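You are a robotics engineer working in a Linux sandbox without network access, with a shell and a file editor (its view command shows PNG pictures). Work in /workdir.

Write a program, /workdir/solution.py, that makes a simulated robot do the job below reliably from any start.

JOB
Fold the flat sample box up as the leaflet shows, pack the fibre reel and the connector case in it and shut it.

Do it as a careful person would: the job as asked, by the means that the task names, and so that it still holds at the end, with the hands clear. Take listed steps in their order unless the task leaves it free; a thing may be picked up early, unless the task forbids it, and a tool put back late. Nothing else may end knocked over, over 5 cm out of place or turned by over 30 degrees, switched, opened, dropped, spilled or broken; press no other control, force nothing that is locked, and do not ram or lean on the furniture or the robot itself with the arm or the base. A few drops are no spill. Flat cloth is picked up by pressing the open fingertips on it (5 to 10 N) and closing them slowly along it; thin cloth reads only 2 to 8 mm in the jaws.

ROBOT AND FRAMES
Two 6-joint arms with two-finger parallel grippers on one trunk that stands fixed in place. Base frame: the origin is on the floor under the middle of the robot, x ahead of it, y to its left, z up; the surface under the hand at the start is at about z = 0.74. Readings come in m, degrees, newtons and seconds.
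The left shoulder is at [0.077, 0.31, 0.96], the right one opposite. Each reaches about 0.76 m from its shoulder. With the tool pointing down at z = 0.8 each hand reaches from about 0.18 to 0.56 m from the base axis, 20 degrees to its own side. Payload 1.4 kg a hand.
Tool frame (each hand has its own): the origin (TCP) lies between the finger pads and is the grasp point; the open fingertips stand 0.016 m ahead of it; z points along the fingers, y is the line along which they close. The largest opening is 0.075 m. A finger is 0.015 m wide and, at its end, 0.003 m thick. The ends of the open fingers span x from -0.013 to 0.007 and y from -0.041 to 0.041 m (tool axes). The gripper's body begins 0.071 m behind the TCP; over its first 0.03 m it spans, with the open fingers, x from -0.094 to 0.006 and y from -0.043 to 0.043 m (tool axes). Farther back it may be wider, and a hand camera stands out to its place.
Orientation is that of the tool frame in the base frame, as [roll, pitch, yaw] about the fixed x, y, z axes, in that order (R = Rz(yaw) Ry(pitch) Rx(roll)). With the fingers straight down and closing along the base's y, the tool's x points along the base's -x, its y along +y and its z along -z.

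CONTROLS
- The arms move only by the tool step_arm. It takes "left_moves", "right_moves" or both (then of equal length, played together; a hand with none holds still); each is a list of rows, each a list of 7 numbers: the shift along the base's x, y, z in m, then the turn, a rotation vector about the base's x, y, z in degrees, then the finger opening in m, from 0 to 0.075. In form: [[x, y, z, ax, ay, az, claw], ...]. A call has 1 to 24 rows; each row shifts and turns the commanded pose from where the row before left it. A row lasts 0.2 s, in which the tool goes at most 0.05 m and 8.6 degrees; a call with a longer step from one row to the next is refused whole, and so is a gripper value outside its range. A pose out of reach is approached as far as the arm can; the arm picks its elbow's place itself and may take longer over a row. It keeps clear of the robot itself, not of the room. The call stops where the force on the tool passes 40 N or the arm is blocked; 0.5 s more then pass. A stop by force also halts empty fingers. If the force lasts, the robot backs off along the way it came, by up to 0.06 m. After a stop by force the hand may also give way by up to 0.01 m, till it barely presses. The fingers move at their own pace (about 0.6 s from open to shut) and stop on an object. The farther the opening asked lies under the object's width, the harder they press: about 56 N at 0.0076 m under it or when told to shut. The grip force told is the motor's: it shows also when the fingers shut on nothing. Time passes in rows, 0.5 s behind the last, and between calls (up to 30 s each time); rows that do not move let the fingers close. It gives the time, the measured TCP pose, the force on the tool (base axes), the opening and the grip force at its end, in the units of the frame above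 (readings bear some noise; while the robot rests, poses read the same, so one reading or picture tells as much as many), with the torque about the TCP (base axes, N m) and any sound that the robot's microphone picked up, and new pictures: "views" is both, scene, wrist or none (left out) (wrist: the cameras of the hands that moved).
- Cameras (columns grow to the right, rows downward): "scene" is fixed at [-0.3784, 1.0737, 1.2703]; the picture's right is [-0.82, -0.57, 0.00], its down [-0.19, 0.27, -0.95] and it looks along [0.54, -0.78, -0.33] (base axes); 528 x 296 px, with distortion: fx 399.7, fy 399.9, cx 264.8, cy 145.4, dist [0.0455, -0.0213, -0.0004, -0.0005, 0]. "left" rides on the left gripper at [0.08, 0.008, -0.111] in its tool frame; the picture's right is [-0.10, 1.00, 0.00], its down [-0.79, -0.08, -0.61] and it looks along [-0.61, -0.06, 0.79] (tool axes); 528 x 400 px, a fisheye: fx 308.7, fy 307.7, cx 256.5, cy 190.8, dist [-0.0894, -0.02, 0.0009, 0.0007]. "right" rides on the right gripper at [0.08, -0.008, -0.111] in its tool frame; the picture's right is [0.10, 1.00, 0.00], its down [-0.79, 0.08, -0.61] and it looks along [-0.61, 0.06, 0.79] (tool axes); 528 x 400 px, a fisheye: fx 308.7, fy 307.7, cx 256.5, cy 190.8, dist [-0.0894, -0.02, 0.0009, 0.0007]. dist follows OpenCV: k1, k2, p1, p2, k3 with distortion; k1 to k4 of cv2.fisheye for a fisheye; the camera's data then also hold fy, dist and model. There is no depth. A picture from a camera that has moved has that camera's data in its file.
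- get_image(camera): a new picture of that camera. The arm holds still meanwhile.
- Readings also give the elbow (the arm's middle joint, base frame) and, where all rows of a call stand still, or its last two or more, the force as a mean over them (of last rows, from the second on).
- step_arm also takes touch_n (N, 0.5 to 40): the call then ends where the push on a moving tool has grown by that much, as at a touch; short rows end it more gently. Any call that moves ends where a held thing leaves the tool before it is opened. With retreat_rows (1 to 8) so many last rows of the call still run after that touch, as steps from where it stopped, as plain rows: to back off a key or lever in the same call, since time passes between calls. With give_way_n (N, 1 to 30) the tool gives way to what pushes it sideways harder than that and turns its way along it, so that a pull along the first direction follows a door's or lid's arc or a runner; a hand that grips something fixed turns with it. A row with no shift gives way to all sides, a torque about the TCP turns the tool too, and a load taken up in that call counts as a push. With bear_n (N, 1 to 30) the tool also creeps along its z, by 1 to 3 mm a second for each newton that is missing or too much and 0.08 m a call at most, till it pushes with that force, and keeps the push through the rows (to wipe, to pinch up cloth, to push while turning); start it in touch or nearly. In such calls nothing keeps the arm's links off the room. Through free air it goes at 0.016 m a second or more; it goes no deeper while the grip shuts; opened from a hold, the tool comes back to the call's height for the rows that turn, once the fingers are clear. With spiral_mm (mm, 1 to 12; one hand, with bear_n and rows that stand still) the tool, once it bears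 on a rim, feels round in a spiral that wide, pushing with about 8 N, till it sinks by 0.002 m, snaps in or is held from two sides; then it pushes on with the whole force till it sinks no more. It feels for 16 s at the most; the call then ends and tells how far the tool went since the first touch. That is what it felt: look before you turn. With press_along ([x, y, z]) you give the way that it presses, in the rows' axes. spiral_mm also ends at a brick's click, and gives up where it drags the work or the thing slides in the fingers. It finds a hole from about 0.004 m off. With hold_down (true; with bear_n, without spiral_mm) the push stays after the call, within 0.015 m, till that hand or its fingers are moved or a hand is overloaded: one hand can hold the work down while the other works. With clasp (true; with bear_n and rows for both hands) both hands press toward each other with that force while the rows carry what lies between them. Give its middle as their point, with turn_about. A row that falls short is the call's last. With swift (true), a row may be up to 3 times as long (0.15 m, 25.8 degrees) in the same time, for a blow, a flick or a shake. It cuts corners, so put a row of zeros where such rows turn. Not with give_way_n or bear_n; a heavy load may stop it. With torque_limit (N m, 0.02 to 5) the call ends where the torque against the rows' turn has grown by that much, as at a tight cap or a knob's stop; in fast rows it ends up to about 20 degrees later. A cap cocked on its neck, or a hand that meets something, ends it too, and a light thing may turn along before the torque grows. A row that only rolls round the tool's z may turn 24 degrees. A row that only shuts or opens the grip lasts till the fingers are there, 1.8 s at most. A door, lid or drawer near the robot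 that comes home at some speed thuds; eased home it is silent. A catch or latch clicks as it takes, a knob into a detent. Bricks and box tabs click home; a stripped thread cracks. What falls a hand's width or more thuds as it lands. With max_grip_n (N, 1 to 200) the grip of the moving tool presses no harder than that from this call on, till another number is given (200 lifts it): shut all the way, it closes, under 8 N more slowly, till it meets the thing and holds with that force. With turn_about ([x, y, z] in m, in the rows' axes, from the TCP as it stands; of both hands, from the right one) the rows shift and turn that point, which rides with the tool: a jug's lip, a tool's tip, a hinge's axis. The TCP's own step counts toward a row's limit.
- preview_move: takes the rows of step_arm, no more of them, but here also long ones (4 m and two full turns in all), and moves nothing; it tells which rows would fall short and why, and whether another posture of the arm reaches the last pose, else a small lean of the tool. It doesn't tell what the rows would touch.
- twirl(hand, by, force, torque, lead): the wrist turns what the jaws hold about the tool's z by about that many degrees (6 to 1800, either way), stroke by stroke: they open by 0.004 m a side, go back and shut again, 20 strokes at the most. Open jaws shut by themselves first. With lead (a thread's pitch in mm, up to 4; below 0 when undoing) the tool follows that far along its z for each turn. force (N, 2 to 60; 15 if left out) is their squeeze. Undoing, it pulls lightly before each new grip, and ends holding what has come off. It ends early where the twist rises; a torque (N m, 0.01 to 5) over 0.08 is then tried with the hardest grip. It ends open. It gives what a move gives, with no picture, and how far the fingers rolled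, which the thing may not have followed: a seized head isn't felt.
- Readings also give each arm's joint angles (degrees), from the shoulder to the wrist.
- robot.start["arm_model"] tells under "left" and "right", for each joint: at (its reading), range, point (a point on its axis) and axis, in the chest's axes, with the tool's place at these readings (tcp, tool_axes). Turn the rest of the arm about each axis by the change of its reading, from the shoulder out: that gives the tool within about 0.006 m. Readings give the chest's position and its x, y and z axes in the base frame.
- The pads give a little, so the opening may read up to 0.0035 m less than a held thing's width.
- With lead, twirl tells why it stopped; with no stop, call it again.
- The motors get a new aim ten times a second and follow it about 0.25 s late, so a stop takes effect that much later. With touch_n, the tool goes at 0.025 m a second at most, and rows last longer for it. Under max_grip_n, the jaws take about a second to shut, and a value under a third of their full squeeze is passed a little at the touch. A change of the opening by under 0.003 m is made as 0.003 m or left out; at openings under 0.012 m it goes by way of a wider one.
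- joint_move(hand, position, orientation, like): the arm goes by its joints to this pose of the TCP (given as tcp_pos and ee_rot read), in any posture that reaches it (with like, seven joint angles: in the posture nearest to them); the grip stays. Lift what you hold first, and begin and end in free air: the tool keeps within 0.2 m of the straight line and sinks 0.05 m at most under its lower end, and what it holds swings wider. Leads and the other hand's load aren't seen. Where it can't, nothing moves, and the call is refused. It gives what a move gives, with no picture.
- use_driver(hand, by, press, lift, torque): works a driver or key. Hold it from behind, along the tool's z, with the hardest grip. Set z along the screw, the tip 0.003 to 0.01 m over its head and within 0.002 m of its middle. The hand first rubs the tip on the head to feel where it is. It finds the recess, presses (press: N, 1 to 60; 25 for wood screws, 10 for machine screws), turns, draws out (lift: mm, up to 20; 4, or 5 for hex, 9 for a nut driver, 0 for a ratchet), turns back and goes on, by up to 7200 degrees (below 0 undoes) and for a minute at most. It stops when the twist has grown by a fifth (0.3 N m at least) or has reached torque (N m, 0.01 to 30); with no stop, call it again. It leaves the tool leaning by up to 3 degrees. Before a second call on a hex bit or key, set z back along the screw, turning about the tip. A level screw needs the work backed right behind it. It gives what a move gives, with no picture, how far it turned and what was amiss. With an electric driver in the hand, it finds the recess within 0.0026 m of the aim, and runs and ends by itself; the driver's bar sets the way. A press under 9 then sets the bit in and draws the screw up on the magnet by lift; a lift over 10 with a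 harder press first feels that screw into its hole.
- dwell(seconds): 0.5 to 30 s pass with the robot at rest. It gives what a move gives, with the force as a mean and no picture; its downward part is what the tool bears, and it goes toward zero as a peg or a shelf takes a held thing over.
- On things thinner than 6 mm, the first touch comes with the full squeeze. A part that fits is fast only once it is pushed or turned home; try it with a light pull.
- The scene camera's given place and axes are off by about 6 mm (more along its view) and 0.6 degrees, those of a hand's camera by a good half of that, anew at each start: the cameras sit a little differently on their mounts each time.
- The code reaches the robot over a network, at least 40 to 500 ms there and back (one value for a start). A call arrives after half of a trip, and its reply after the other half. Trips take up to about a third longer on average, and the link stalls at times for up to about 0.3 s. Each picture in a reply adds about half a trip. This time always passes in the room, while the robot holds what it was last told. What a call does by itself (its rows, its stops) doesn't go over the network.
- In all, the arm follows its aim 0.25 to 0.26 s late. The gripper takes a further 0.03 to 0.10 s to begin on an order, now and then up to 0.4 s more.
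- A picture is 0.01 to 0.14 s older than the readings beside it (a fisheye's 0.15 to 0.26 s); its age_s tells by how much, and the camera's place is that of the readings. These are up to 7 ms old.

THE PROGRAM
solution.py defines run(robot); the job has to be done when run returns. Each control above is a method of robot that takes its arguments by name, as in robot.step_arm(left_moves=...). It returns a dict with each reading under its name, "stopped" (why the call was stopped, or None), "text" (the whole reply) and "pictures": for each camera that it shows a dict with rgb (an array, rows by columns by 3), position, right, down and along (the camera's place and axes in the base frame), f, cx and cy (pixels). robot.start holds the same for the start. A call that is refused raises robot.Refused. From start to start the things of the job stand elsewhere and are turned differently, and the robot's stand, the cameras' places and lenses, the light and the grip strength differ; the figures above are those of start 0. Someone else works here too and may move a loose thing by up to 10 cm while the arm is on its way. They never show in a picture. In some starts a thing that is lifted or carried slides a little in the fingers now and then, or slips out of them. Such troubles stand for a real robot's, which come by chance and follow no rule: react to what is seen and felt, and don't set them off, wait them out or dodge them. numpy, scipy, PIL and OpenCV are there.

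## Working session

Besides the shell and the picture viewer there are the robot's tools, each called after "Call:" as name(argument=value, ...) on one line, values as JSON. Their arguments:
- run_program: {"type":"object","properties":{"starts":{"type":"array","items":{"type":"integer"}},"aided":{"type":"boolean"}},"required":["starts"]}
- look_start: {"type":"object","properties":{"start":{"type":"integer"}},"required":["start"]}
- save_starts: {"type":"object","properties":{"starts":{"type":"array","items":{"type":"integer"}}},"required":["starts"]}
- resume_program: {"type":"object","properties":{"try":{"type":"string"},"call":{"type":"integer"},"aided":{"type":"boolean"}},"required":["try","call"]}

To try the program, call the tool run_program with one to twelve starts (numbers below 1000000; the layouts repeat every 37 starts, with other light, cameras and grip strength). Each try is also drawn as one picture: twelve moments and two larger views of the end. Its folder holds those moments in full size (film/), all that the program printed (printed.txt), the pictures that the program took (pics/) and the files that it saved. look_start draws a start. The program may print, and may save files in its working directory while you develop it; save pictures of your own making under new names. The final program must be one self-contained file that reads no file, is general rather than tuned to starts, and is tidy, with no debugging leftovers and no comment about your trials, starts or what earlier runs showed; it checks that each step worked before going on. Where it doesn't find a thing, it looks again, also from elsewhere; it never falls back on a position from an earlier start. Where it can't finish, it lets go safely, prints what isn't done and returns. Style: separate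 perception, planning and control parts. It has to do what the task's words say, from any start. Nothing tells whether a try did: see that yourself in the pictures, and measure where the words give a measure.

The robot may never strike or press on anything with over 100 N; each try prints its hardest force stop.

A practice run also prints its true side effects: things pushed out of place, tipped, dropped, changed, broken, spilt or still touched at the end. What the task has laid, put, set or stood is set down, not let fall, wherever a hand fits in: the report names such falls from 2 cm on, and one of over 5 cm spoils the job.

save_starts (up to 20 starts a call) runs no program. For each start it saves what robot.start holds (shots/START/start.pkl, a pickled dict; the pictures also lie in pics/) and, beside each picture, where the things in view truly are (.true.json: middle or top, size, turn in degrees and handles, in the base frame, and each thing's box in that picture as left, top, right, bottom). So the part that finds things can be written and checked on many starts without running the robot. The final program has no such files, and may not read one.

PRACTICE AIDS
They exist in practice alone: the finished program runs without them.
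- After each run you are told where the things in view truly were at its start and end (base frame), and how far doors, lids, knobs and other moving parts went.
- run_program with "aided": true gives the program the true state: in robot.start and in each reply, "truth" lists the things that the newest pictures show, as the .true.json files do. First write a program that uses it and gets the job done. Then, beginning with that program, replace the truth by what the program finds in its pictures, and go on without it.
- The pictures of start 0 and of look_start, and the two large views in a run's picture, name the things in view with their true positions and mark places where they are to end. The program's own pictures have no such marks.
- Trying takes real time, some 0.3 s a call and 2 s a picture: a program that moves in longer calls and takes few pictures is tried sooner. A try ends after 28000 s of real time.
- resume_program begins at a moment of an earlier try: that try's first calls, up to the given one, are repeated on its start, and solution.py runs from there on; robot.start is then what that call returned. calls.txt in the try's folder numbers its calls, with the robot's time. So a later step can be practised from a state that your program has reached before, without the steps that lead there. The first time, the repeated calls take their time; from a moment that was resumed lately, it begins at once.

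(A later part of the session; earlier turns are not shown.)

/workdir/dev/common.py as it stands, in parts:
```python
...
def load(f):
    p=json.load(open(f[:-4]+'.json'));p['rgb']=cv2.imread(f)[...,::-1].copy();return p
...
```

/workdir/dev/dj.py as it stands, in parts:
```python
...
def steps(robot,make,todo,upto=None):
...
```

```bash
cd /workdir; cat src/00_head.py src/20_box.py; cat dev/h.py dev/ed.py dev/v.py
```

```text
"""Fold the flat sample box, pack the fibre reel and the connector case, and shut the lid.

Parts: geometry, models of the arm and of the box, perception, calibration, control,
planning, and the job itself. Lengths are in metres, poses are 4x4 matrices.
"""
from contextlib import contextmanager
from itertools import product

import cv2
import numpy as np
from scipy.ndimage import map_coordinates
from scipy.optimize import least_squares
from scipy.spatial import ConvexHull
from scipy.spatial.distance import cdist
from scipy.spatial.transform import Rotation

HANDS = ("left", "right")
TABLE_Z = 0.74
UP = np.array([0.0, 0.0, 1.0])
inv = np.linalg.inv
norm = np.linalg.norm


class Trouble(Exception):
    """A step of the job could not be done."""


# ---------------------------------------------------------------------------
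# Geometry
# ---------------------------------------------------------------------------

def turn(axis, angle):
    """Rotation matrix about a unit axis, angle in radians."""
    x, y, z = axis
    k = np.array([[0.0, -z, y], [z, 0.0, -x], [-y, x, 0.0]])
    return np.eye(3) + np.sin(angle) * k + (1 - np.cos(angle)) * k @ k


def rx(degrees):
    return turn((1, 0, 0), np.radians(degrees))


def ry(degrees):
    return turn((0, 1, 0), np.radians(degrees))


def rz(degrees):
    return turn((0, 0, 1), np.radians(degrees))


def frame(position=(0, 0, 0), rotation=np.eye(3)):
    pose = np.eye(4)
    pose[:3, :3] = rotation
    pose[:3, 3] = position
    return pose


def hinge(point, axis, angle):
    """Motion that turns about the line through point along axis."""
    rotation = turn(axis, angle)
    return frame(np.asarray(point) - rotation @ point, rotation)


def apply(pose, points):
    return np.asarray(points, float) @ pose[:3, :3].T + pose[:3, 3]


def from_vector(v):
    """Pose from a shift and a rotation vector."""
    angle = norm(v[3:6])
    return frame(v[:3], turn(np.asarray(v[3:6]) / angle, angle) if angle > 1e-12 else np.eye(3))


def rotation_vector(rotation):
    return Rotation.from_matrix(rotation[:3, :3]).as_rotvec()


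def to_vector(pose):
    return np.r_[pose[:3, 3], rotation_vector(pose)]


def blend(a, b, t):
    """Pose at the share t of the straight way from a to b."""
    swing = from_vector(np.r_[0, 0, 0, t * rotation_vector(b[:3, :3] @ a[:3, :3].T)])
    return frame(a[:3, 3] + t * (b[:3, 3] - a[:3, 3]), swing[:3, :3] @ a[:3, :3])


def on_table(x, y, yaw):
    return frame((x, y, TABLE_Z), turn((0, 0, 1), yaw))


def heading(pose):
    return np.arctan2(pose[1, 0], pose[0, 0])


def wrap(angle):
    return (angle + np.pi) % (2 * np.pi) - np.pi


# ---------------------------------------------------------------------------
# Model of the box. Box frame: origin on the table under the middle of the floor panel,
# y toward the lid, z up. A sign s (+1 or -1) names the side toward +x or -x.
# ---------------------------------------------------------------------------

CARD = 0.003
HALF_X, HALF_Y, WALL = 0.0865, 0.0765, 0.043
EAR_Y, LID_Y, FLAP_Y, WING_X, TUCK = 0.0731, 0.1196, 0.2626, 0.0822, 0.035


def _panels():
    """name: (parent, point on the crease, axis that folds it up, outline in the flat blank)."""
    def both(half):
        return half + [(-x, y) for x, y in half[::-1]]

    table = {
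        "floor": (None, (0, 0), (1, 0, 0), both([(86.5, -76.5), (86.5, 76.5)])),
        "front": ("floor", (0, -76.5), (-1, 0, 0), both([(87.5, -119.5), (87.5, -76.5)])),
        "rim": ("front", (0, -119.5), (-1, 0, 0), both([(84, -126.3), (84, -119.5)])),
        "inner": ("rim", (0, -126.3), (-1, 0, 0), both(
            [(29, -168), (31, -170.8), (63, -170.8), (65, -168), (81.3, -168), (83.5, -126.3)])),
        "back": ("floor", (0, 76.5), (1, 0, 0), both([(86.5, 76.5), (86.5, 119.6)])),
        "lid": ("back", (0, 119.6), (1, 0, 0), both([(82.2, 119.6), (82.2, 262.6)])),
        "flap": ("lid", (0, 262.6), (1, 0, 0), both([(78.5, 262.6), (65, 297.5)])),
    }
    for s in (1, -1):
        def put(name, parent, point, axis, outline):
            table[name, s] = (parent, (s * point[0], point[1]), axis,
                              [(s * x, y) for x, y in outline][::s])
        put("side", "floor", (86.5, 0), (0, -s, 0),
            [(86.5, -73.1), (129.5, -73.1), (129.5, 73.1), (86.5, 73.1)])
        put("front ear", ("side", s), (108, -73.1), (-1, 0, 0),
            [(89.5, -129), (117, -129), (127.5, -107), (127.5, -73.1), (89.5, -73.1)])
        put("back ear", ("side", s), (108, 73.1), (1, 0, 0),
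            [(89.5, 73.1), (127.5, 73.1), (127.5, 103), (117, 124), (89.5, 124)])
        put("wing", "lid", (82.2, 190), (0, -s, 0),
            [(82.2, 124), (92, 129), (102, 138), (110.5, 149.5), (117.2, 163), (117.2, 243.5),
             (82.2, 256)])
    return {name: (parent, np.r_[np.array(point) / 1000, CARD / 2], axis, np.array(outline) / 1000)
            for name, (parent, point, axis, outline) in table.items()}


PANELS = _panels()
SIDES, WINGS, FRONT_EARS, BACK_EARS = ([(name, 1), (name, -1)] for name in ("side", "wing", "front ear", "back ear"))
FRONT_PARTS = ["front", "rim", "inner"] + FRONT_EARS


def panel_poses(folds):
    """Motion of each panel from the flat blank, for crease angles given in degrees."""
    poses = {None: np.eye(4)}
    for name, (parent, point, axis, _) in PANELS.items():
        angle = folds.get(name, 0)
        poses[name] = poses[parent] @ hinge(point, axis, np.radians(angle)) if angle else poses[parent]
    return poses


BENT, RESTING = (13, 21, 44, 79, 103, 128, 145, 168, 173), (0, 7, 20, 39, 52, 67, 82, 94, 101)


def springs_back(angle):
    """The angle at which a crease comes to rest after it has been bent to an angle."""
    return np.interp(angle, BENT, RESTING)


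def crease_strain(angle, rest):
    """The share of its full moment with which a crease resists at an angle."""
    return np.clip((angle - rest) / (np.interp(rest, RESTING, BENT) - max(rest, 0)), 0, 1)


def _borders(outline):
    """Half planes (a, b, c) with a x + b y + c <= 0 inside the outline's convex hull."""
    return ConvexHull(outline).equations


BORDERS = {name: _borders(panel[3]) for name, panel in PANELS.items()}


class Box:
    """The box as it is believed to be: its pose and the angles of its creases."""

    def __init__(self, pose, folds=()):
        self.pose, self.folds = pose, dict(folds)
        self.motions = panel_poses(self.folds)
        self.raised = [name for name, panel in PANELS.items()
                       if (np.c_[panel[3], np.ones(len(panel[3]))] @ (pose @ self.motions[name])[2, [0, 1, 3]]).max()
                       > TABLE_Z + 0.006]

    def at(self, pose):
        return Box(pose, self.folds)

    def folded(self, folds):
        return Box(self.pose, {**self.folds, **folds})

    def sagged(self):
        """The box with its creases as they yield to the floor's weight when that hangs from the lid."""
        return self.folded({"lid": 0.8 * self.angle("lid") - 3, "back": self.angle("back") - 2.5})

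    def rocked(self):
        """The box as it lies when its lid is pressed onto the table."""
        hinge_shift = apply(self.motions["back"], (0, LID_Y, 0))[1] - LID_Y
        return self.at(self.pose @ frame((0, hinge_shift, 0)) @ inv(self.motions["lid"]))

    def on(self, name, x, y):
        """Where a point of the flat blank's upper face is, that lies on a panel."""
        return apply(self.pose @ self.motions[name], (x, y, CARD))

    def angle(self, name):
        return self.folds.get(name, 0)

    def point(self, x, y, z=CARD):
        return apply(self.pose, (x, y, z))

    def crease(self, name, along=0):
        """Frame on a crease: x across the parent panel, y along the crease, z out of the parent."""
        parent, point, axis, _ = PANELS[name]
        local = frame(point + along * abs(np.array(axis)), np.array([np.cross(axis, UP), axis, UP]).T)
        return self.pose @ self.motions[parent] @ local

    def corners(self):
        return np.concatenate([apply(self.pose @ self.motions[name], np.c_[outline, 0 * outline[:, 0]])
                               for name, (_, _, _, outline) in PANELS.items()])

    def middle(self):
        """About the centre of mass."""
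        return self.point(0, 0.055, 0)

    def gap(self, balls, ignored=()):
        """Least distance from balls to the panels that stand off the table."""
        least = 1.0
        for name in self.raised:
            if name not in ignored:
                points = apply(inv(self.pose @ self.motions[name]), balls[:, :3])
                beside = (points[:, :2] @ BORDERS[name][:, :2].T + BORDERS[name][:, 2]).max(1)
                off = np.hypot(np.maximum(beside, 0), points[:, 2] - CARD / 2)
                least = min(least, (off - CARD / 2 - balls[:, 3]).min())
        return least


import sys,os,glob,pickle,time,traceback
import numpy as np
import sol
from sol import *
np.set_printoptions(suppress=True,linewidth=200,precision=4)
SHORT={'left side':'sL','right side':'sR','left front ear':'feL','right front ear':'feR','left back ear':'beL','right back ear':'beR','front wall':'fr','wall top':'rim','inner wall':'in','back wall':'bk','lid':'lid','lid flap':'flap','left lid wing':'wL','right lid wing':'wR'}
class Spy:
    def __init__(s,robot): s.r=robot;s.start=robot.start;s.Refused=robot.Refused;s.n=0;s.log=[];s.last=robot.start;s.truth={};s.note(robot.start)
    def note(s,r):
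        s.fresh={t['name']:t for t in r.get('truth',[])};s.truth.update(s.fresh)
    nbad=0
    def bad(s,r):
        print('  !!',s.n,r.get('stopped'),[l[:5]+l[58:220] for l in r['text'].split('\n') if 'out of reach' in l]);s.nbad+=1
        if s.nbad>s.maxbad: raise SystemExit('too many')
    maxbad=6
    def __getattr__(s,name):
        def call(**kw):
            r=getattr(s.r,name)(**kw);s.n+=1;s.note(r)
            if 'left_tcp_pos' in r and name!='preview_move': s.last=r
            rig=getattr(s,'__dict__').get('rig')
            s.log.append((s.n,name,kw,{k:v for k,v in r.items() if k!='pictures' or True},{h:(v.aim.copy(),v.q.copy(),rig.model(h).errors.copy(),v.play.copy()) for h,v in rig.servos.items()} if rig else None))
            if r.get('stopped') or ('out of reach' in r.get('text','') and name!='preview_move'): s.bad(r)
            for k in r:
                if 'sound' in k or 'heard' in k: print('  ~~',s.n,k,r[k])
            if 'click' in r.get('text',''): print('  ~~click',s.n)
            return r
        return call
SPY=None
def st(label=''):
    T=SPY.fresh;o=[f"{SHORT[n[16:]]}={t['now']:.0f}" for n,t in sorted(T.items()) if n[16:] in SHORT and abs(t['now'])>.6]
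    b=T.get('flat sample box')
    print(f'[{SPY.n}] {label}:',' '.join(o),'|',(b['centre'],b['yaw'],b['tilt']) if b else '',flush=True)
def truebox():
    import common;return common.boxpose(SPY.fresh if 'flat sample box' in SPY.fresh else SPY.truth)
def ck(obj,label):
    rig=obj if isinstance(obj,Rig) else obj.rig
    r=rig.robot;rig.robot=None
    pickle.dump((SPY.n,SPY.last['time_s'],SPY.last['left_tcp_pos'],SPY.last['right_tcp_pos'],obj,SPY.truth),open(f'ck_{label}.pkl','wb'));rig.robot=r
    print(f'CK {label} call {SPY.n}',flush=True)
def begin(robot):
    global SPY
    SPY=Spy(robot)
    if robot.start['time_s']==0: return SPY,None,None
    for f in sorted(glob.glob('/workdir/runs/*/ck_*.pkl'),reverse=True):
        try: n,t,l,r,obj,T=pickle.load(open(f,'rb'))
        except Exception: continue
        if 'left_tcp_pos' in robot.start and abs(t-robot.start['time_s'])<3 and np.allclose(l,robot.start['left_tcp_pos'],atol=3e-3) and np.allclose(r,robot.start['right_tcp_pos'],atol=3e-3):
            SPY.n=n;SPY.truth={**T,**SPY.truth};rig=obj if isinstance(obj,Rig) else obj.rig;rig.robot=SPY;SPY.rig=rig
            print('resumed',f[14:]);return SPY,obj,os.path.basename(f)[3:-4]
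    raise SystemExit("no checkpoint %s"%[robot.start.get(k) for k in("time_s","left_tcp_pos","right_tcp_pos")])
def finish(): pickle.dump(SPY.log,open('log.pkl','wb'))
def snap(*cams):
    for c in cams or('scene',): SPY.get_image(camera=c)
def sub(f,a,b,n=1):
    s=open(f).read();assert a in s,(f,a);open(f,'w').write(s.replace(a,b,n))
def cut(f,a,b,new=''):
    s=open(f).read();i=s.index(a);j=s.index(b,i);open(f,'w').write(s[:i]+new+s[j:])
import glob
H,ARM,HULL,B,SEE,CAL,C,P,W,S,A,J=[(glob.glob(f'/workdir/src/{n}_*.py')+[''])[0] for n in '00 10 15 20 30 40 50 60 62 64 70 80'.split()]
"""v.py RUN [last N | names...]: montage of a run's pictures to /tmp/v.png"""
import sys,glob,cv2,numpy as np
run=glob.glob(f'/workdir/runs/{int(sys.argv[1]):03d}_*')[0]
a=sys.argv[2:];cam=[x for x in a if x in('left','right','scene','film')];num=[x for x in a if x.lstrip('-').isdigit()];opt=dict(x.split('=') for x in a if '=' in x)
fs=sorted(glob.glob(run+('/film/*.png' if 'film' in cam else '/pics/*.png')))
if cam and 'film' not in cam: fs=[f for f in fs if any(c in f.split('/')[-1] for c in cam)]
if len(num)==1 and int(num[0])<0: fs=fs[int(num[0]):]
elif num: fs=[fs[int(i)] for i in num]
W=int(opt.get('w',528));n=int(opt.get('n',3));ims=[]
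for f in fs:
    im=cv2.imread(f)
    if 'crop' in opt and ('scene' in f or 'film' in f): x0,y0,x1,y1=map(int,opt['crop'].split(','));im=im[y0:y1,x0:x1]
    im=(255*(im/255.)**.8).astype(np.uint8);im=cv2.resize(im,(W,int(im.shape[0]*W/im.shape[1])),interpolation=cv2.INTER_CUBIC)
    cv2.putText(im,f.split('/')[-1][:-4],(3,14),0,.5,(0,0,255),1);ims.append(im)
rows=[]
for i in range(0,len(ims),n):
    r=ims[i:i+n];H=max(x.shape[0] for x in r);r=[np.pad(x,((0,H-x.shape[0]),(0,0),(0,0))) for x in r];r+=[r[0]*0]*(n-len(r));rows.append(np.hstack(r))
cv2.imwrite('/tmp/v.png',np.vstack(rows));print(len(fs),rows[0].shape)
```

```bash
cd /workdir; sed -n 330,353p src/62_ways.py; cat src/10_arm.py | sed -n 1,115p | grep -n "^def \|^class \|    def \|^[A-Z_]* = "; cat build.py
```

```text
            yield cls(hand, crease, length, moment, camera, 14, lean, 0.0002 * abs(lean))


class Close(Stroke):
    """The fingertips raise the back wall by the lid's hinge and then stroke forward along the lid, which shuts it.

    The angle is the back wall's. A lid that lies too low for the hand is first lifted by its edge."""

    LID, NEAR = FLAP_Y - LID_Y, 0.009

    def __init__(self, *arguments, box, shuts):
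        super().__init__(*arguments)
        self.box, self.shuts = box, shuts
        self.rest, self.roomy = box.angle("back") + box.angle("lid"), 116 - self.tilt
        self.low = self.rest < self.roomy - 12
        self.start = box.angle("back") + 0.18 * max(0, self.roomy - self.rest)
        edge = apply(inv(self.crease), box.on("lid", 0, FLAP_Y))
        self.depth = np.clip((edge[2] - 0.009) / np.cos(np.radians(self.tilt)), 0.02, 0.045)

    def rotation(self, angle):
        return ry(-np.interp(angle, (95, 165), (self.tilt, 12))) @ stance(self.camera, self.lean)

    def on_lid(self, wall, lid, tip, push, pull):
        """A goal for angles of the back wall and of the lid from level; the tip is given from the lid's hinge."""
5:JOINT_AXES = np.array([[0, 0, -1], [0, 1, 0], [0, 1, 0], [0, 1, 0], [-1, 0, 0], [0, 1, 0]], float)
6:JOINT_POINTS = np.array([[0.06, 0.3, 0.92], [0.08, 0.3, 0.96], [0.08, 0.3, 1.224],
8:JOINT_RANGES = np.radians([[-148, 173], [-88, 118], [2, 175], [-88, 88], [2, 178], [-118, 118]])
9:TOOL_AT_ZERO = frame((0.064, 0.1337, 1.543), rx(90))
10:MIRROR = np.diag([1.0, -1.0, 1.0, 1.0])
11:JOINT_STIFFNESS = np.array([80.0, 80, 80, 10, 10, 10])
12:GEAR_PLAY = np.radians([0.25, 0.1, 0.04, 0.12, 0.2, 0.25])
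13:TIP = 0.016
14:OPEN = 0.075
17:def sided(hand, pose):
21:def link_motions(q):
29:def forward(hand, q):
33:def jacobian(hand, q):
44:def inverse(hand, pose):
66:def friction_band(q):
72:def strain_for(hand, q, wrench):
81:def stiffness(hand, q, direction):
87:def joint_room(q):
95:class ArmModel:
100:    def __init__(self, hand, errors=np.zeros(12)):
105:    def tool(self, q):
108:    def joints(self, pose):
112:    def hull(self, q, width):
import glob
src=''.join(open(f).read() for f in sorted(glob.glob('/workdir/src/*.py')))
open('/workdir/dev/sol.py','w').write(src.rstrip()+'\n')
```

```bash
cd /workdir; python3 build.py; cat > solution.py <<'E'
import sys; sys.path.insert(0,'/workdir/dev')
from exp_e2e import *
def run(robot): steps(robot,make,[t for t in todo if t[0]!='pack'],'shut')
E
```

```text
(no output)
```

Call:
resume_program(try="070_start1", call=499, aided=true)

```text
start 1: the program ran to its end; ended at 1286 s after 33 calls; force stops 0; side effects: sample box lid is still touched; picture: runs/071_start1/film.png
truly, at the start (base frame, m): flat sample box middle [0.434, 0.067, 0.741], turned -3.0 degrees; fibre reel middle [0.481, -0.137, 0.753], turned -35.0 degrees; flat sample box inside top [0.435, 0.068, 0.743], turned -3.0 degrees; connector case middle [0.465, -0.249, 0.752], turned 51.0 degrees; flat sample box left side middle [0.326, 0.072, 0.741], turned to 0.0 degrees (shut 90.0, open 0.0); flat sample box left back ear middle [0.332, 0.17, 0.741], turned to 0.0 degrees (shut 90.0, open 0.0); flat sample box back wall middle [0.44, 0.165, 0.741], turned to -0.0 degrees (shut 90.0, open 0.0); flat sample box left front ear middle [0.321, -0.028, 0.741], turned to -0.0 degrees (shut 90.0, open 0.0); flat sample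 box left lid wing middle [0.347, 0.266, 0.741], turned to 0.0 degrees (shut 90.0, open 0.0); flat sample box front wall middle [0.429, -0.032, 0.741], turned to -0.0 degrees (shut 90.0, open 0.0); flat sample box lid middle [0.445, 0.258, 0.741], turned to 0.0 degrees (shut 90.0, open 0.0); flat sample box wall top middle [0.428, -0.056, 0.741], turned to -0.0 degrees (shut 90.0, open 0.0); flat sample box inner wall middle [0.427, -0.081, 0.741], turned to 0.0 degrees (shut 90.0, open 0.0); flat sample box right side middle [0.542, 0.061, 0.741], turned to 0.0 degrees (shut 90.0, open 0.0); flat sample box right back ear middle [0.547, 0.158, 0.741], turned to 0.0 degrees (shut 90.0, open 0.0); flat sample box lid flap middle [0.449, 0.346, 0.741], turned to 0.0 degrees (shut 90.0, open 0.0)
truly, at the end (base frame, m): flat sample box middle [0.389, -0.1, 0.742], turned -10.0 degrees; fibre reel middle [0.34, -0.428, 0.753], turned 0.0 degrees; flat sample box inside top [0.389, -0.098, 0.743], turned -10.0 degrees; connector case middle [0.282, -0.385, 0.752], turned 0.0 degrees; flat sample box lid middle [0.399, -0.043, 0.839], turned to 61.5 degrees (shut 90.0, open 0.0); flat sample box lid flap middle [0.39, -0.093, 0.887], turned to 101.3 degrees (shut 90.0, open 0.0); flat sample box right lid wing middle [0.475, -0.072, 0.833], turned to 97.3 degrees (shut 90.0, open 0.0); flat sample box right back ear middle [0.464, -0.038, 0.763], turned to 87.3 degrees (shut 90.0, open 0.0); flat sample box back wall middle [0.405, -0.014, 0.761], turned to 61.6 degrees (shut 90.0, open 0.0); flat sample box left lid wing middle [0.318, -0.043, 0.833], turned to 96.6 degrees (shut 90.0, open 0.0); flat sample box right side middle [0.474, -0.115, 0.763], turned to 89.4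 degrees (shut 90.0, open 0.0); flat sample box left back ear middle [0.342, -0.016, 0.762], turned to 88.4 degrees (shut 90.0, open 0.0); flat sample box wall top middle [0.376, -0.172, 0.785], turned to 81.6 degrees (shut 90.0, open 0.0); flat sample box inner wall middle [0.377, -0.169, 0.764], turned to 97.4 degrees (shut 90.0, open 0.0); flat sample box left side middle [0.305, -0.085, 0.763], turned to 91.4 degrees (shut 90.0, open 0.0); flat sample box front wall middle [0.375, -0.176, 0.763], turned to 89.4 degrees (shut 90.0, open 0.0)
truly, parts that move: flat sample box left side turns from 90 (shut) to 0 (open) degrees: 0 at the start, 0 to 91.5 on the way, 91.4 at the end; flat sample box left back ear turns from 90 (shut) to 0 (open) degrees: 0 at the start, 0 to 90 on the way, 88.4 at the end; flat sample box back wall turns from 90 (shut) to 0 (open) degrees: -0 at the start, -1.5 to 90.6 on the way, 61.6 at the end; flat sample box left front ear turns from 90 (shut) to 0 (open) degrees: -0 at the start, -0 to 90.1 on the way, 89.6 at the end; flat sample box left lid wing turns from 90 (shut) to 0 (open) degrees: 0 at the start, 0 to 96.7 on the way, 96.6 at the end; flat sample box front wall turns from 90 (shut) to 0 (open) degrees: -0 at the start, -0 to 90.7 on the way, 89.4 at the end; flat sample box lid turns from 90 (shut) to 0 (open) degrees: 0 at the start, 0 to 92.4 on the way, 61.5 at the end; flat sample box wall top turns from 90 (shut) to 0 (open) degrees: -0 at the start, -0 to 81.6 on the way, 81.6 at the end
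resumed 070_start1/ck_raise.pkl

position 15 Carry:r->[ 0.38 -0.01],-0 | 
[510] obs fr=89 rim=81 in=98 bk=38 lid=33 flap=101 sL=91 feL=90 beL=87 wL=97 sR=89 feR=90 beR=84 wR=97 [ 0.393 -0.013] -0.8 tilt 0 
plan back 17 Close:l(-90,45,0)@[0.42 0.07] Hold:r@[ 0.34 -0.08]z[0.1 0.2] None | 53,64,-1,10=64+33+97+97+101+81 | 79,91,6,7=86+41+97+97+101+81 | 24,[15.8  1.8]=91+64+97+97+101+82 | 42,[18.9 -4.9]=91+82+97+97+101+82 | 60,[ 7.2 -5. ]=91+88+97+97+101+82 | [132.1  42.8]=91+92+97+97+101+82 | 6,[132.3  42.2]=91+92+97+97+101+82 | 11,[132.1  40.6]=91+92+97+97+101+82 | 16,[131.9  40.3]=91+92+97+97+101+82 | =85+78+97+97+101+82 | 
[532] obs fr=89 rim=82 in=97 bk=62 lid=62 flap=101 sL=91 feL=90 beL=88 wL=97 sR=89 feR=90 beR=87 wR=97 [ 0.389 -0.1  ] -10.3 tilt 0 
CK shut call 532
```

```bash
cd /workdir; python3 dev/v.py 71 film n=3 w=500; ls runs/071_start1/film | head -20
```

```text
12 (312, 1500, 3)
00_1138s.png
01_1138s.png
02_1199s.png
03_1199s.png
04_1208s.png
05_1208s.png
06_1238s.png
07_1238s.png
08_1286s.png
09_1286s.png
10_1286s.png
11_1286s.png
```

View /workdir/runs/071_start1/film.png

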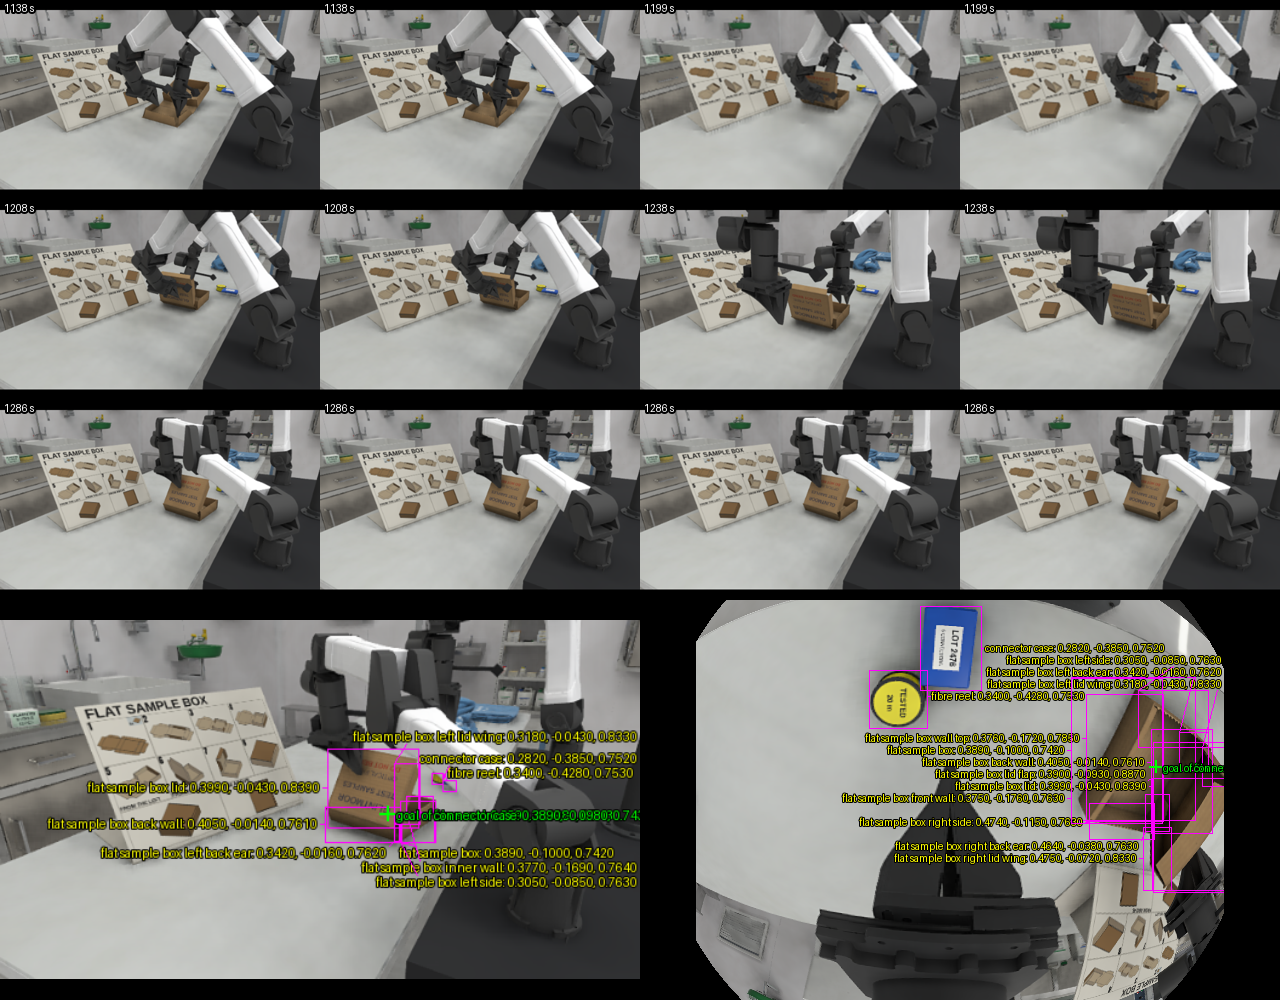

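```bash
cd /workdir; python3 - <<'E'
import pickle,glob
L=pickle.load(open('runs/071_start1/log.pkl','rb'))
T={}
for n,name,kw,r,s in L:
    for t in r.get('truth',[]): T[t['name']]=t
for k in T:
    if any(w in k for w in('flap','inner','left lid','inside')) or k=='flat sample box': print(T[k])
for n,name,kw,r,s in L[-16:]:
    F={t['name'][16:]:t for t in r.get('truth',[])}
    b=[t for t in r.get('truth',[]) if t['name']=='flat sample box']
    print(n,name,r.get('time_s'),r.get('left_tcp_pos'),r.get('left_force'),r.get('right_force'),b[0]['centre'] if b else '',F.get('back wall',{}).get('now'),F.get('lid',{}).get('now'),r.get('heard'))
E
```

```text
{'name': 'flat sample box', 'centre': [0.389, -0.1, 0.741], 'size': [0.173, 0.153, 0.003], 'yaw': -10.0, 'tilt': 0, 'foot_top_z': [0.74, 0.743]}
{'name': 'flat sample box inner wall', 'centre': [0.377, -0.168, 0.764], 'handles': [[0.377, -0.168, 0.751]], 'moves': 'turns', 'axis': [-0.98, 0.18, 0.0], 'pivot': [0.377, -0.169, 0.786], 'now': 97.4, 'shut_open': [90.0, 0.0]}
{'name': 'flat sample box left lid wing', 'centre': [0.318, -0.044, 0.833], 'handles': [[0.316, -0.058, 0.835]], 'moves': 'turns', 'axis': [-0.1, -0.54, 0.83], 'pivot': [0.318, -0.029, 0.839], 'now': 96.6, 'shut_open': [90.0, 0.0]}
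{'name': 'flat sample box lid flap', 'centre': [0.39, -0.094, 0.886], 'handles': [[0.389, -0.101, 0.88]], 'moves': 'turns', 'axis': [0.98, -0.18, 0.0], 'pivot': [0.392, -0.082, 0.899], 'now': 101.3, 'shut_open': [90.0, 0.0]}
{'name': 'flat sample box inside', 'top': [0.389, -0.098, 0.743], 'size': [0.146, 0.116], 'yaw': -10.0}
517 step_arm 1257.3 [0.4351, 0.1109, 0.7901] [7.2, 0.9, -3.1] [0.2, -2.4, 14.2] [0.393, -0.013, 0.741] 38.0 32.7 None
518 step_arm 1258.8 [0.4319, 0.0908, 0.8055] [0.2, 3.5, -2.3] [-0.8, -4.6, 13.3] [0.393, -0.013, 0.741] 63.7 32.7 None
519 step_arm 1260.2 [0.4353, 0.0627, 0.8177] [-1.0, 1.7, -2.4] [2.0, -2.6, 13.9] [0.393, -0.013, 0.741] 85.9 40.9 None
520 step_arm 1262.2 [0.4359, 0.029, 0.8212] [-7.8, 6.2, 2.2] [-2.0, -5.0, 12.7] [0.394, -0.014, 0.741] 90.6 64.3 None
521 step_arm 1264.0 [0.4342, 0.0025, 0.8141] [-8.8, 7.1, 1.3] [0.5, -3.3, 13.5] [0.394, -0.014, 0.741] 90.6 82.0 None
522 step_arm 1265.8 [0.4329, -0.0083, 0.809] [-9.3, 8.5, 4.0] [1.7, -3.3, 13.7] [0.394, -0.014, 0.741] 90.6 87.5 None
523 step_arm 1268.6 [0.4309, -0.0119, 0.8074] [-7.3, 6.1, 2.5] [0.0, 0.6, -3.8] [0.392, -0.016, 0.741] 90.6 89.3 None
524 step_arm 1272.2 [0.4308, -0.0123, 0.8072] [-6.7, 6.4, 2.9] [5.9, -0.4, 0.2] [0.392, -0.016, 0.741] 90.6 89.5 None
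525 step_arm 1275.3 [0.4321, -0.073, 0.8054] [-10.4, 8.1, 3.7] [5.0, -0.1, 0.7] [0.393, -0.073, 0.741] 90.6 92.4 None
526 step_arm 1276.7 [0.4321, -0.0728, 0.8044] [-9.5, 9.2, 6.4] [4.9, 0.1, 1.0] [0.393, -0.073, 0.741] 90.6 92.4 None
527 step_arm 1278.1 [0.4318, -0.0731, 0.8029] [-7.9, 7.8, 12.4] [4.9, -0.3, 0.6] [0.393, -0.073, 0.741] 90.6 92.4 None
528 step_arm 1279.5 [0.4318, -0.0735, 0.8026] [1.1, 2.5, 14.6] [5.0, -0.6, 1.0] [0.393, -0.073, 0.741] 90.6 92.4 None
529 step_arm 1281.6 [0.4327, -0.073, 0.8062] [-2.0, 3.1, 2.7] [5.1, -0.3, -0.4] [0.393, -0.073, 0.741] 90.6 92.4 None
530 step_arm 1283.2 [0.4334, -0.0697, 0.8297] [-0.7, 0.7, -3.2] [5.2, -0.6, -0.4] [0.392, -0.078, 0.741] 85.3 78.3 None
531 step_arm 1285.4 [0.4348, -0.0627, 0.8807] [-9.5, 5.6, -0.2] [3.9, -0.1, 0.3] [0.389, -0.099, 0.741] 62.7 61.5 None
532 get_image None None None None [0.389, -0.1, 0.741] 62.1 61.5 None
```

```bash
cd /workdir; ls dev/*.png /workdir/*.png 2>/dev/null | head; ls runs | tail -75 | tr '\n' ' '; grep -h "^CK" runs/066_start1/printed.txt runs/065_start1/printed.txt runs/070_start1/printed.txt
```

```text
003_start0 004_start1 004_start18 004_start2 005_start1 006_start1 007_start1 008_start1 009_start1 010_start1 011_start1 012_start1 013_start1 014_start1 015_start1 016_start1 017_start1 018_start1 019_start1 020_start1 021_start1 022_start1 023_start1 024_start1 025_start1 026_start1 027_start1 028_start1 029_start1 030_start1 031_start1 032_start1 033_start1 034_start1 035_start1 036_start1 037_start1 038_start1 039_start1 039_start14 039_start25 040_start1 041_start1 042_start1 043_start1 044_start1 045_start1 046_start1 047_start1 048_start1 049_start1 050_start1 051_start1 052_start1 053_start1 054_start1 055_start1 056_start1 057_start1 058_start1 059_start1 060_start1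 061_start1 062_start1 063_start1 064_start1 065_start1 066_start1 067_start1 068_start1 069_start1 070_start1 071_start1 CK ajarwL call 422
CK foldwL call 439
CK ajarflap call 455
CK foldflap call 482
CK raise call 503
CK roll call 343
CK ajarwR call 370
CK foldwR call 397
CK raise call 499
```

```bash
cd /workdir
cat > solution.py <<'E'
import time
def run(robot):
    def show(r,l):
        T={t['name'][16:]:t for t in r.get('truth',[])}
        print(l,r['time_s'],r['left_tcp_pos'],r['left_force'],[T.get(k,{}).get('now') for k in('back wall','lid','lid flap')],r.get('heard'))
    for i in range(10):
        t=time.time();r=robot.dwell(seconds=30)
        if i%3==0: show(r,f'dwell {time.time()-t:.1f}')
    for dz in [.008]*4+[.005]*6+[.01]*6:
        r=robot.step_arm(left_moves=[[0,dz*.15,dz,0,0,0,0]]+[[0]*7]*2);show(r,dz)
    r=robot.step_arm(left_moves=[[0,.02,.005,0,0,0,0]]*5+[[0]*7]*2);show(r,'off')
    r=robot.dwell(seconds=30);show(r,'end')
E
```

```text
(no output)
```

Call:
resume_program(try="071_start1", call=528, aided=true)

```text
start 1: the program ran to its end; ended at 1637 s after 28 calls; force stops 0; side effects: none; picture: runs/072_start1/film.png
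truly, at the start (base frame, m): flat sample box middle [0.434, 0.067, 0.741], turned -3.0 degrees; fibre reel middle [0.481, -0.137, 0.753], turned -35.0 degrees; flat sample box inside top [0.435, 0.068, 0.743], turned -3.0 degrees; connector case middle [0.465, -0.249, 0.752], turned 51.0 degrees; flat sample box left side middle [0.326, 0.072, 0.741], turned to 0.0 degrees (shut 90.0, open 0.0); flat sample box left back ear middle [0.332, 0.17, 0.741], turned to 0.0 degrees (shut 90.0, open 0.0); flat sample box back wall middle [0.44, 0.165, 0.741], turned to -0.0 degrees (shut 90.0, open 0.0); flat sample box left front ear middle [0.321, -0.028, 0.741], turned to -0.0 degrees (shut 90.0, open 0.0); flat sample box left lid wing middle [0.347, 0.266, 0.741], turned to 0.0 degrees (shut 90.0, open 0.0); flat sample box front wall middle [0.429, -0.032, 0.741], turned to -0.0 degrees (shut 90.0, open 0.0); flat sample box lid middle [0.445, 0.258, 0.741], turned to 0.0 degrees (shut 90.0, open 0.0); flat sample box wall top middle [0.428, -0.056, 0.741], turned to -0.0 degrees (shut 90.0, open 0.0); flat sample box inner wall middle [0.427, -0.081, 0.741], turned to 0.0 degrees (shut 90.0, open 0.0); flat sample box right side middle [0.542, 0.061, 0.741], turned to 0.0 degrees (shut 90.0, open 0.0); flat sample box right back ear middle [0.547, 0.158, 0.741], turned to 0.0 degrees (shut 90.0, open 0.0); flat sample box lid flap middle [0.449, 0.346, 0.741], turned to 0.0 degrees (shut 90.0, open 0.0)
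truly, at the end (base frame, m): flat sample box middle [0.365, -0.062, 0.741], turned -2.0 degrees; fibre reel middle [0.34, -0.428, 0.753], turned 0.0 degrees; flat sample box inside top [0.366, -0.06, 0.743], turned -2.0 degrees; connector case middle [0.282, -0.385, 0.752], turned 0.0 degrees; flat sample box lid middle [0.368, 0.016, 0.843], turned to 57.4 degrees (shut 90.0, open 0.0); flat sample box right lid wing middle [0.448, -0.003, 0.84], turned to 97.3 degrees (shut 90.0, open 0.0); flat sample box lid flap middle [0.367, -0.023, 0.901], turned to 102.7 degrees (shut 90.0, open 0.0); flat sample box right back ear middle [0.43, 0.011, 0.763], turned to 86.5 degrees (shut 90.0, open 0.0); flat sample box back wall middle [0.369, 0.028, 0.759], turned to 52.7 degrees (shut 90.0, open 0.0); flat sample box left lid wing middle [0.288, 0.003, 0.84], turned to 96.6 degrees (shut 90.0, open 0.0); flat sample box left back ear middle [0.307, 0.014, 0.762], turned to 87.9 degrees (shut 90.0, open 0.0); flat sample box right side middle [0.452, -0.065, 0.763], turned to 89.5 degrees (shut 90.0, open 0.0); flat sample box left side middle [0.28, -0.059, 0.763], turned to 91.3 degrees (shut 90.0, open 0.0); flat sample box wall top middle [0.363, -0.135, 0.785], turned to 81.6 degrees (shut 90.0, open 0.0); flat sample box inner wall middle [0.363, -0.132, 0.764], turned to 97.4 degrees (shut 90.0, open 0.0); flat sample box front wall middle [0.363, -0.139, 0.763], turned to 89.4 degrees (shut 90.0, open 0.0)
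truly, parts that move: flat sample box left side turns from 90 (shut) to 0 (open) degrees: 0 at the start, 0 to 91.4 on the way, 91.3 at the end; flat sample box left back ear turns from 90 (shut) to 0 (open) degrees: 0 at the start, 0 to 90.1 on the way, 87.9 at the end; flat sample box back wall turns from 90 (shut) to 0 (open) degrees: -0 at the start, -0 to 90.6 on the way, 52.7 at the end; flat sample box left front ear turns from 90 (shut) to 0 (open) degrees: -0 at the start, -0 to 90.1 on the way, 89.6 at the end; flat sample box left lid wing turns from 90 (shut) to 0 (open) degrees: 0 at the start, 0 to 96.7 on the way, 96.6 at the end; flat sample box front wall turns from 90 (shut) to 0 (open) degrees: -0 at the start, -0 to 90.7 on the way, 89.4 at the end; flat sample box lid turns from 90 (shut) to 0 (open) degrees: 0 at the start, 0 to 93.6 on the way, 57.4 at the end; flat sample box wall top turns from 90 (shut) to 0 (open) degrees: -0 at the start, -0 to 81.6 on the way, 81.6 at the end
dwell 43.2 1310.1 [0.4317, -0.074, 0.8025] [0.5, 1.8, 15.1] [90.6, 92.6, 105.0] None
dwell 32.2 1401.8 [0.4309, -0.075, 0.8024] [0.4, 2.8, 14.3] [90.6, 92.6, 105.0] None
dwell 36.0 1493.8 [0.4305, -0.0759, 0.8025] [0.5, 2.6, 15.4] [90.6, 92.6, 105.0] None
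dwell 32.6 1585.5 [0.43, -0.0768, 0.8025] [0.9, 1.9, 15.3] [90.6, 92.6, 105.0] None
0.008 1586.8 [0.4305, -0.0767, 0.8032] [6.5, -3.5, 13.4] [90.6, 92.6, 105.0] None
0.008 1588.0 [0.4305, -0.0764, 0.8038] [8.4, -5.1, 12.2] [90.6, 92.6, 105.0] None
0.008 1589.2 [0.4303, -0.076, 0.8043] [9.2, -6.5, 11.1] [90.6, 92.6, 105.0] None
0.008 1590.4 [0.4299, -0.0752, 0.8047] [9.1, -6.4, 7.4] [90.5, 92.7, 105.0] None
0.005 1591.6 [0.4297, -0.0748, 0.8051] [10.7, -6.9, 6.0] [90.3, 92.8, 104.8] None
0.005 1592.8 [0.4295, -0.0744, 0.8053] [10.4, -6.9, 4.9] [90.0, 93.2, 104.4] None
0.005 1594.0 [0.4256, -0.0688, 0.8056] [8.0, -6.2, 3.3] [89.8, 93.3, 104.1] None
0.005 1595.2 [0.4211, -0.0643, 0.8054] [-0.4, -0.6, 1.9] [89.7, 93.4, 103.8] None
0.005 1596.4 [0.4206, -0.0637, 0.8058] [3.8, -3.6, 2.0] [89.6, 93.5, 103.7] None
0.005 1597.6 [0.4175, -0.059, 0.8062] [7.1, -6.0, 1.0] [89.5, 93.6, 103.3] None
0.01 1598.8 [0.4116, -0.0515, 0.8068] [3.8, -3.9, -0.9] [89.3, 93.6, 102.7] None
0.01 1600.0 [0.4087, -0.0463, 0.809] [1.8, -1.9, -1.9] [87.3, 93.5, 102.7] None
0.01 1601.2 [0.4073, -0.0443, 0.817] [-0.1, 2.0, -3.0] [86.5, 87.2, 102.7] None
0.01 1602.4 [0.4058, -0.0415, 0.8265] [-0.3, 0.0, -3.4] [85.5, 79.6, 102.7] None
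0.01 1603.6 [0.4055, -0.0409, 0.8375] [-1.6, 1.1, -2.9] [83.8, 71.1, 102.7] None
0.01 1604.8 [0.4055, -0.0396, 0.8464] [-2.0, 0.8, -3.5] [81.7, 65.0, 102.7] None
off 1606.8 [0.4107, 0.0607, 0.8826] [10.1, -4.7, 0.9] [52.7, 57.4, 102.7] None
end 1637.4 [0.4101, 0.0616, 0.8839] [2.7, -2.6, -0.8] [52.7, 57.4, 102.7] None
```

```bash
cd /workdir
cat > solution.py <<'E'
import sys; sys.path.insert(0,'/workdir/dev')
from exp_e2e import *
def run(robot): steps(robot,make,[t for t in todo if t[0] not in('pack','foldflap')],'raise')
E
```

```text
(no output)
```

Call:
resume_program(try="066_start1", call=455, aided=true)

```text
start 1: the program ran to its end; ended at 1141 s after 16 calls; force stops 0; side effects: sample box is still touched; sample box roll is still touched; picture: runs/073_start1/film.png
truly, at the start (base frame, m): flat sample box middle [0.434, 0.067, 0.741], turned -3.0 degrees; fibre reel middle [0.481, -0.137, 0.753], turned -35.0 degrees; flat sample box inside top [0.435, 0.068, 0.743], turned -3.0 degrees; connector case middle [0.465, -0.249, 0.752], turned 51.0 degrees; flat sample box left side middle [0.326, 0.072, 0.741], turned to 0.0 degrees (shut 90.0, open 0.0); flat sample box left back ear middle [0.332, 0.17, 0.741], turned to 0.0 degrees (shut 90.0, open 0.0); flat sample box back wall middle [0.44, 0.165, 0.741], turned to -0.0 degrees (shut 90.0, open 0.0); flat sample box left front ear middle [0.321, -0.028, 0.741], turned to -0.0 degrees (shut 90.0, open 0.0); flat sample box left lid wing middle [0.347, 0.266, 0.741], turned to 0.0 degrees (shut 90.0, open 0.0); flat sample box front wall middle [0.429, -0.032, 0.741], turned to -0.0 degrees (shut 90.0, open 0.0); flat sample box lid middle [0.445, 0.258, 0.741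], turned to 0.0 degrees (shut 90.0, open 0.0); flat sample box wall top middle [0.428, -0.056, 0.741], turned to -0.0 degrees (shut 90.0, open 0.0); flat sample box inner wall middle [0.427, -0.081, 0.741], turned to 0.0 degrees (shut 90.0, open 0.0); flat sample box right side middle [0.542, 0.061, 0.741], turned to 0.0 degrees (shut 90.0, open 0.0); flat sample box right back ear middle [0.547, 0.158, 0.741], turned to 0.0 degrees (shut 90.0, open 0.0); flat sample box lid flap middle [0.449, 0.346, 0.741], turned to 0.0 degrees (shut 90.0, open 0.0)
truly, at the end (base frame, m): flat sample box middle [0.447, -0.185, 0.741], turned -2.0 degrees; fibre reel middle [0.34, -0.428, 0.753], turned 0.0 degrees; connector case middle [0.282, -0.385, 0.752], turned 0.0 degrees; flat sample box left side middle [0.361, -0.182, 0.763], turned to 90.6 degrees (shut 90.0, open 0.0); flat sample box lid middle [0.452, -0.05, 0.836], turned to 31.9 degrees (shut 90.0, open 0.0); flat sample box inner wall middle [0.445, -0.254, 0.764], turned to 98.0 degrees (shut 90.0, open 0.0); flat sample box front wall middle [0.445, -0.261, 0.763], turned to 90.0 degrees (shut 90.0, open 0.0); flat sample box wall top middle [0.445, -0.258, 0.785], turned to 80.9 degrees (shut 90.0, open 0.0); flat sample box left lid wing middle [0.372, -0.062, 0.844], turned to 96.7 degrees (shut 90.0, open 0.0); flat sample box left back ear middle [0.388, -0.108, 0.763], turned to 86.2 degrees (shut 90.0, open 0.0); flat sample box lid flap middle [0.453, -0.032, 0.919], turned to 41.0 degrees (shut 90.0, open 0.0); flat sample box back wall middle [0.451, -0.091, 0.755], turned to 38.3 degrees (shut 90.0, open 0.0); flat sample box right side middle [0.534, -0.188, 0.763], turned to 88.7 degrees (shut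 90.0, open 0.0); flat sample box right lid wing middle [0.531, -0.067, 0.844], turned to 97.4 degrees (shut 90.0, open 0.0); flat sample box right back ear middle [0.513, -0.111, 0.763], turned to 83.9 degrees (shut 90.0, open 0.0); leaflet middle [0.743, 0.08, 0.873], turned -106.0 degrees
truly, parts that move: flat sample box left side turns from 90 (shut) to 0 (open) degrees: 0 at the start, 0 to 91.6 on the way, 90.6 at the end; flat sample box left back ear turns from 90 (shut) to 0 (open) degrees: 0 at the start, 0 to 89.3 on the way, 86.2 at the end; flat sample box back wall turns from 90 (shut) to 0 (open) degrees: -0 at the start, -1.8 to 85.4 on the way, 38.3 at the end; flat sample box left front ear turns from 90 (shut) to 0 (open) degrees: -0 at the start, -0 to -0 on the way, -0 at the end; flat sample box left lid wing turns from 90 (shut) to 0 (open) degrees: 0 at the start, 0 to 171.4 on the way, 96.7 at the end; flat sample box front wall turns from 90 (shut) to 0 (open) degrees: -0 at the start, -0 to 90 on the way, 90 at the end; flat sample box lid turns from 90 (shut) to 0 (open) degrees: 0 at the start, 0 to 64 on the way, 31.9 at the end; flat sample box wall top turns from 90 (shut) to 0 (open) degrees: -0 at the start, -0 to 80.9 on the way, 80.9 at the end
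resumed 066_start1/ck_ajarflap.pkl

position 5 None | 
plan back 3 Close:l(-90,45,0)@[ 0.4 -0.1] Hold:r@[ 0.4  -0.19]z[0.1 0.4] None | [2.2 0.9]=11+59 | [ 1.7 -0. ]=6+64 | 23,38,-1,10=34+45 | 53,55,1,7=50+44 | 70,84,12,7=68+55 | 91,100,13,4=85+51 | 
[471] obs fr=89 rim=81 in=98 bk=38 lid=32 flap=41 sL=91 feL=90 beL=86 wL=97 sR=89 feR=90 beR=84 wR=97 [ 0.447 -0.185] -2.2 tilt 0 
CK raise call 471
```

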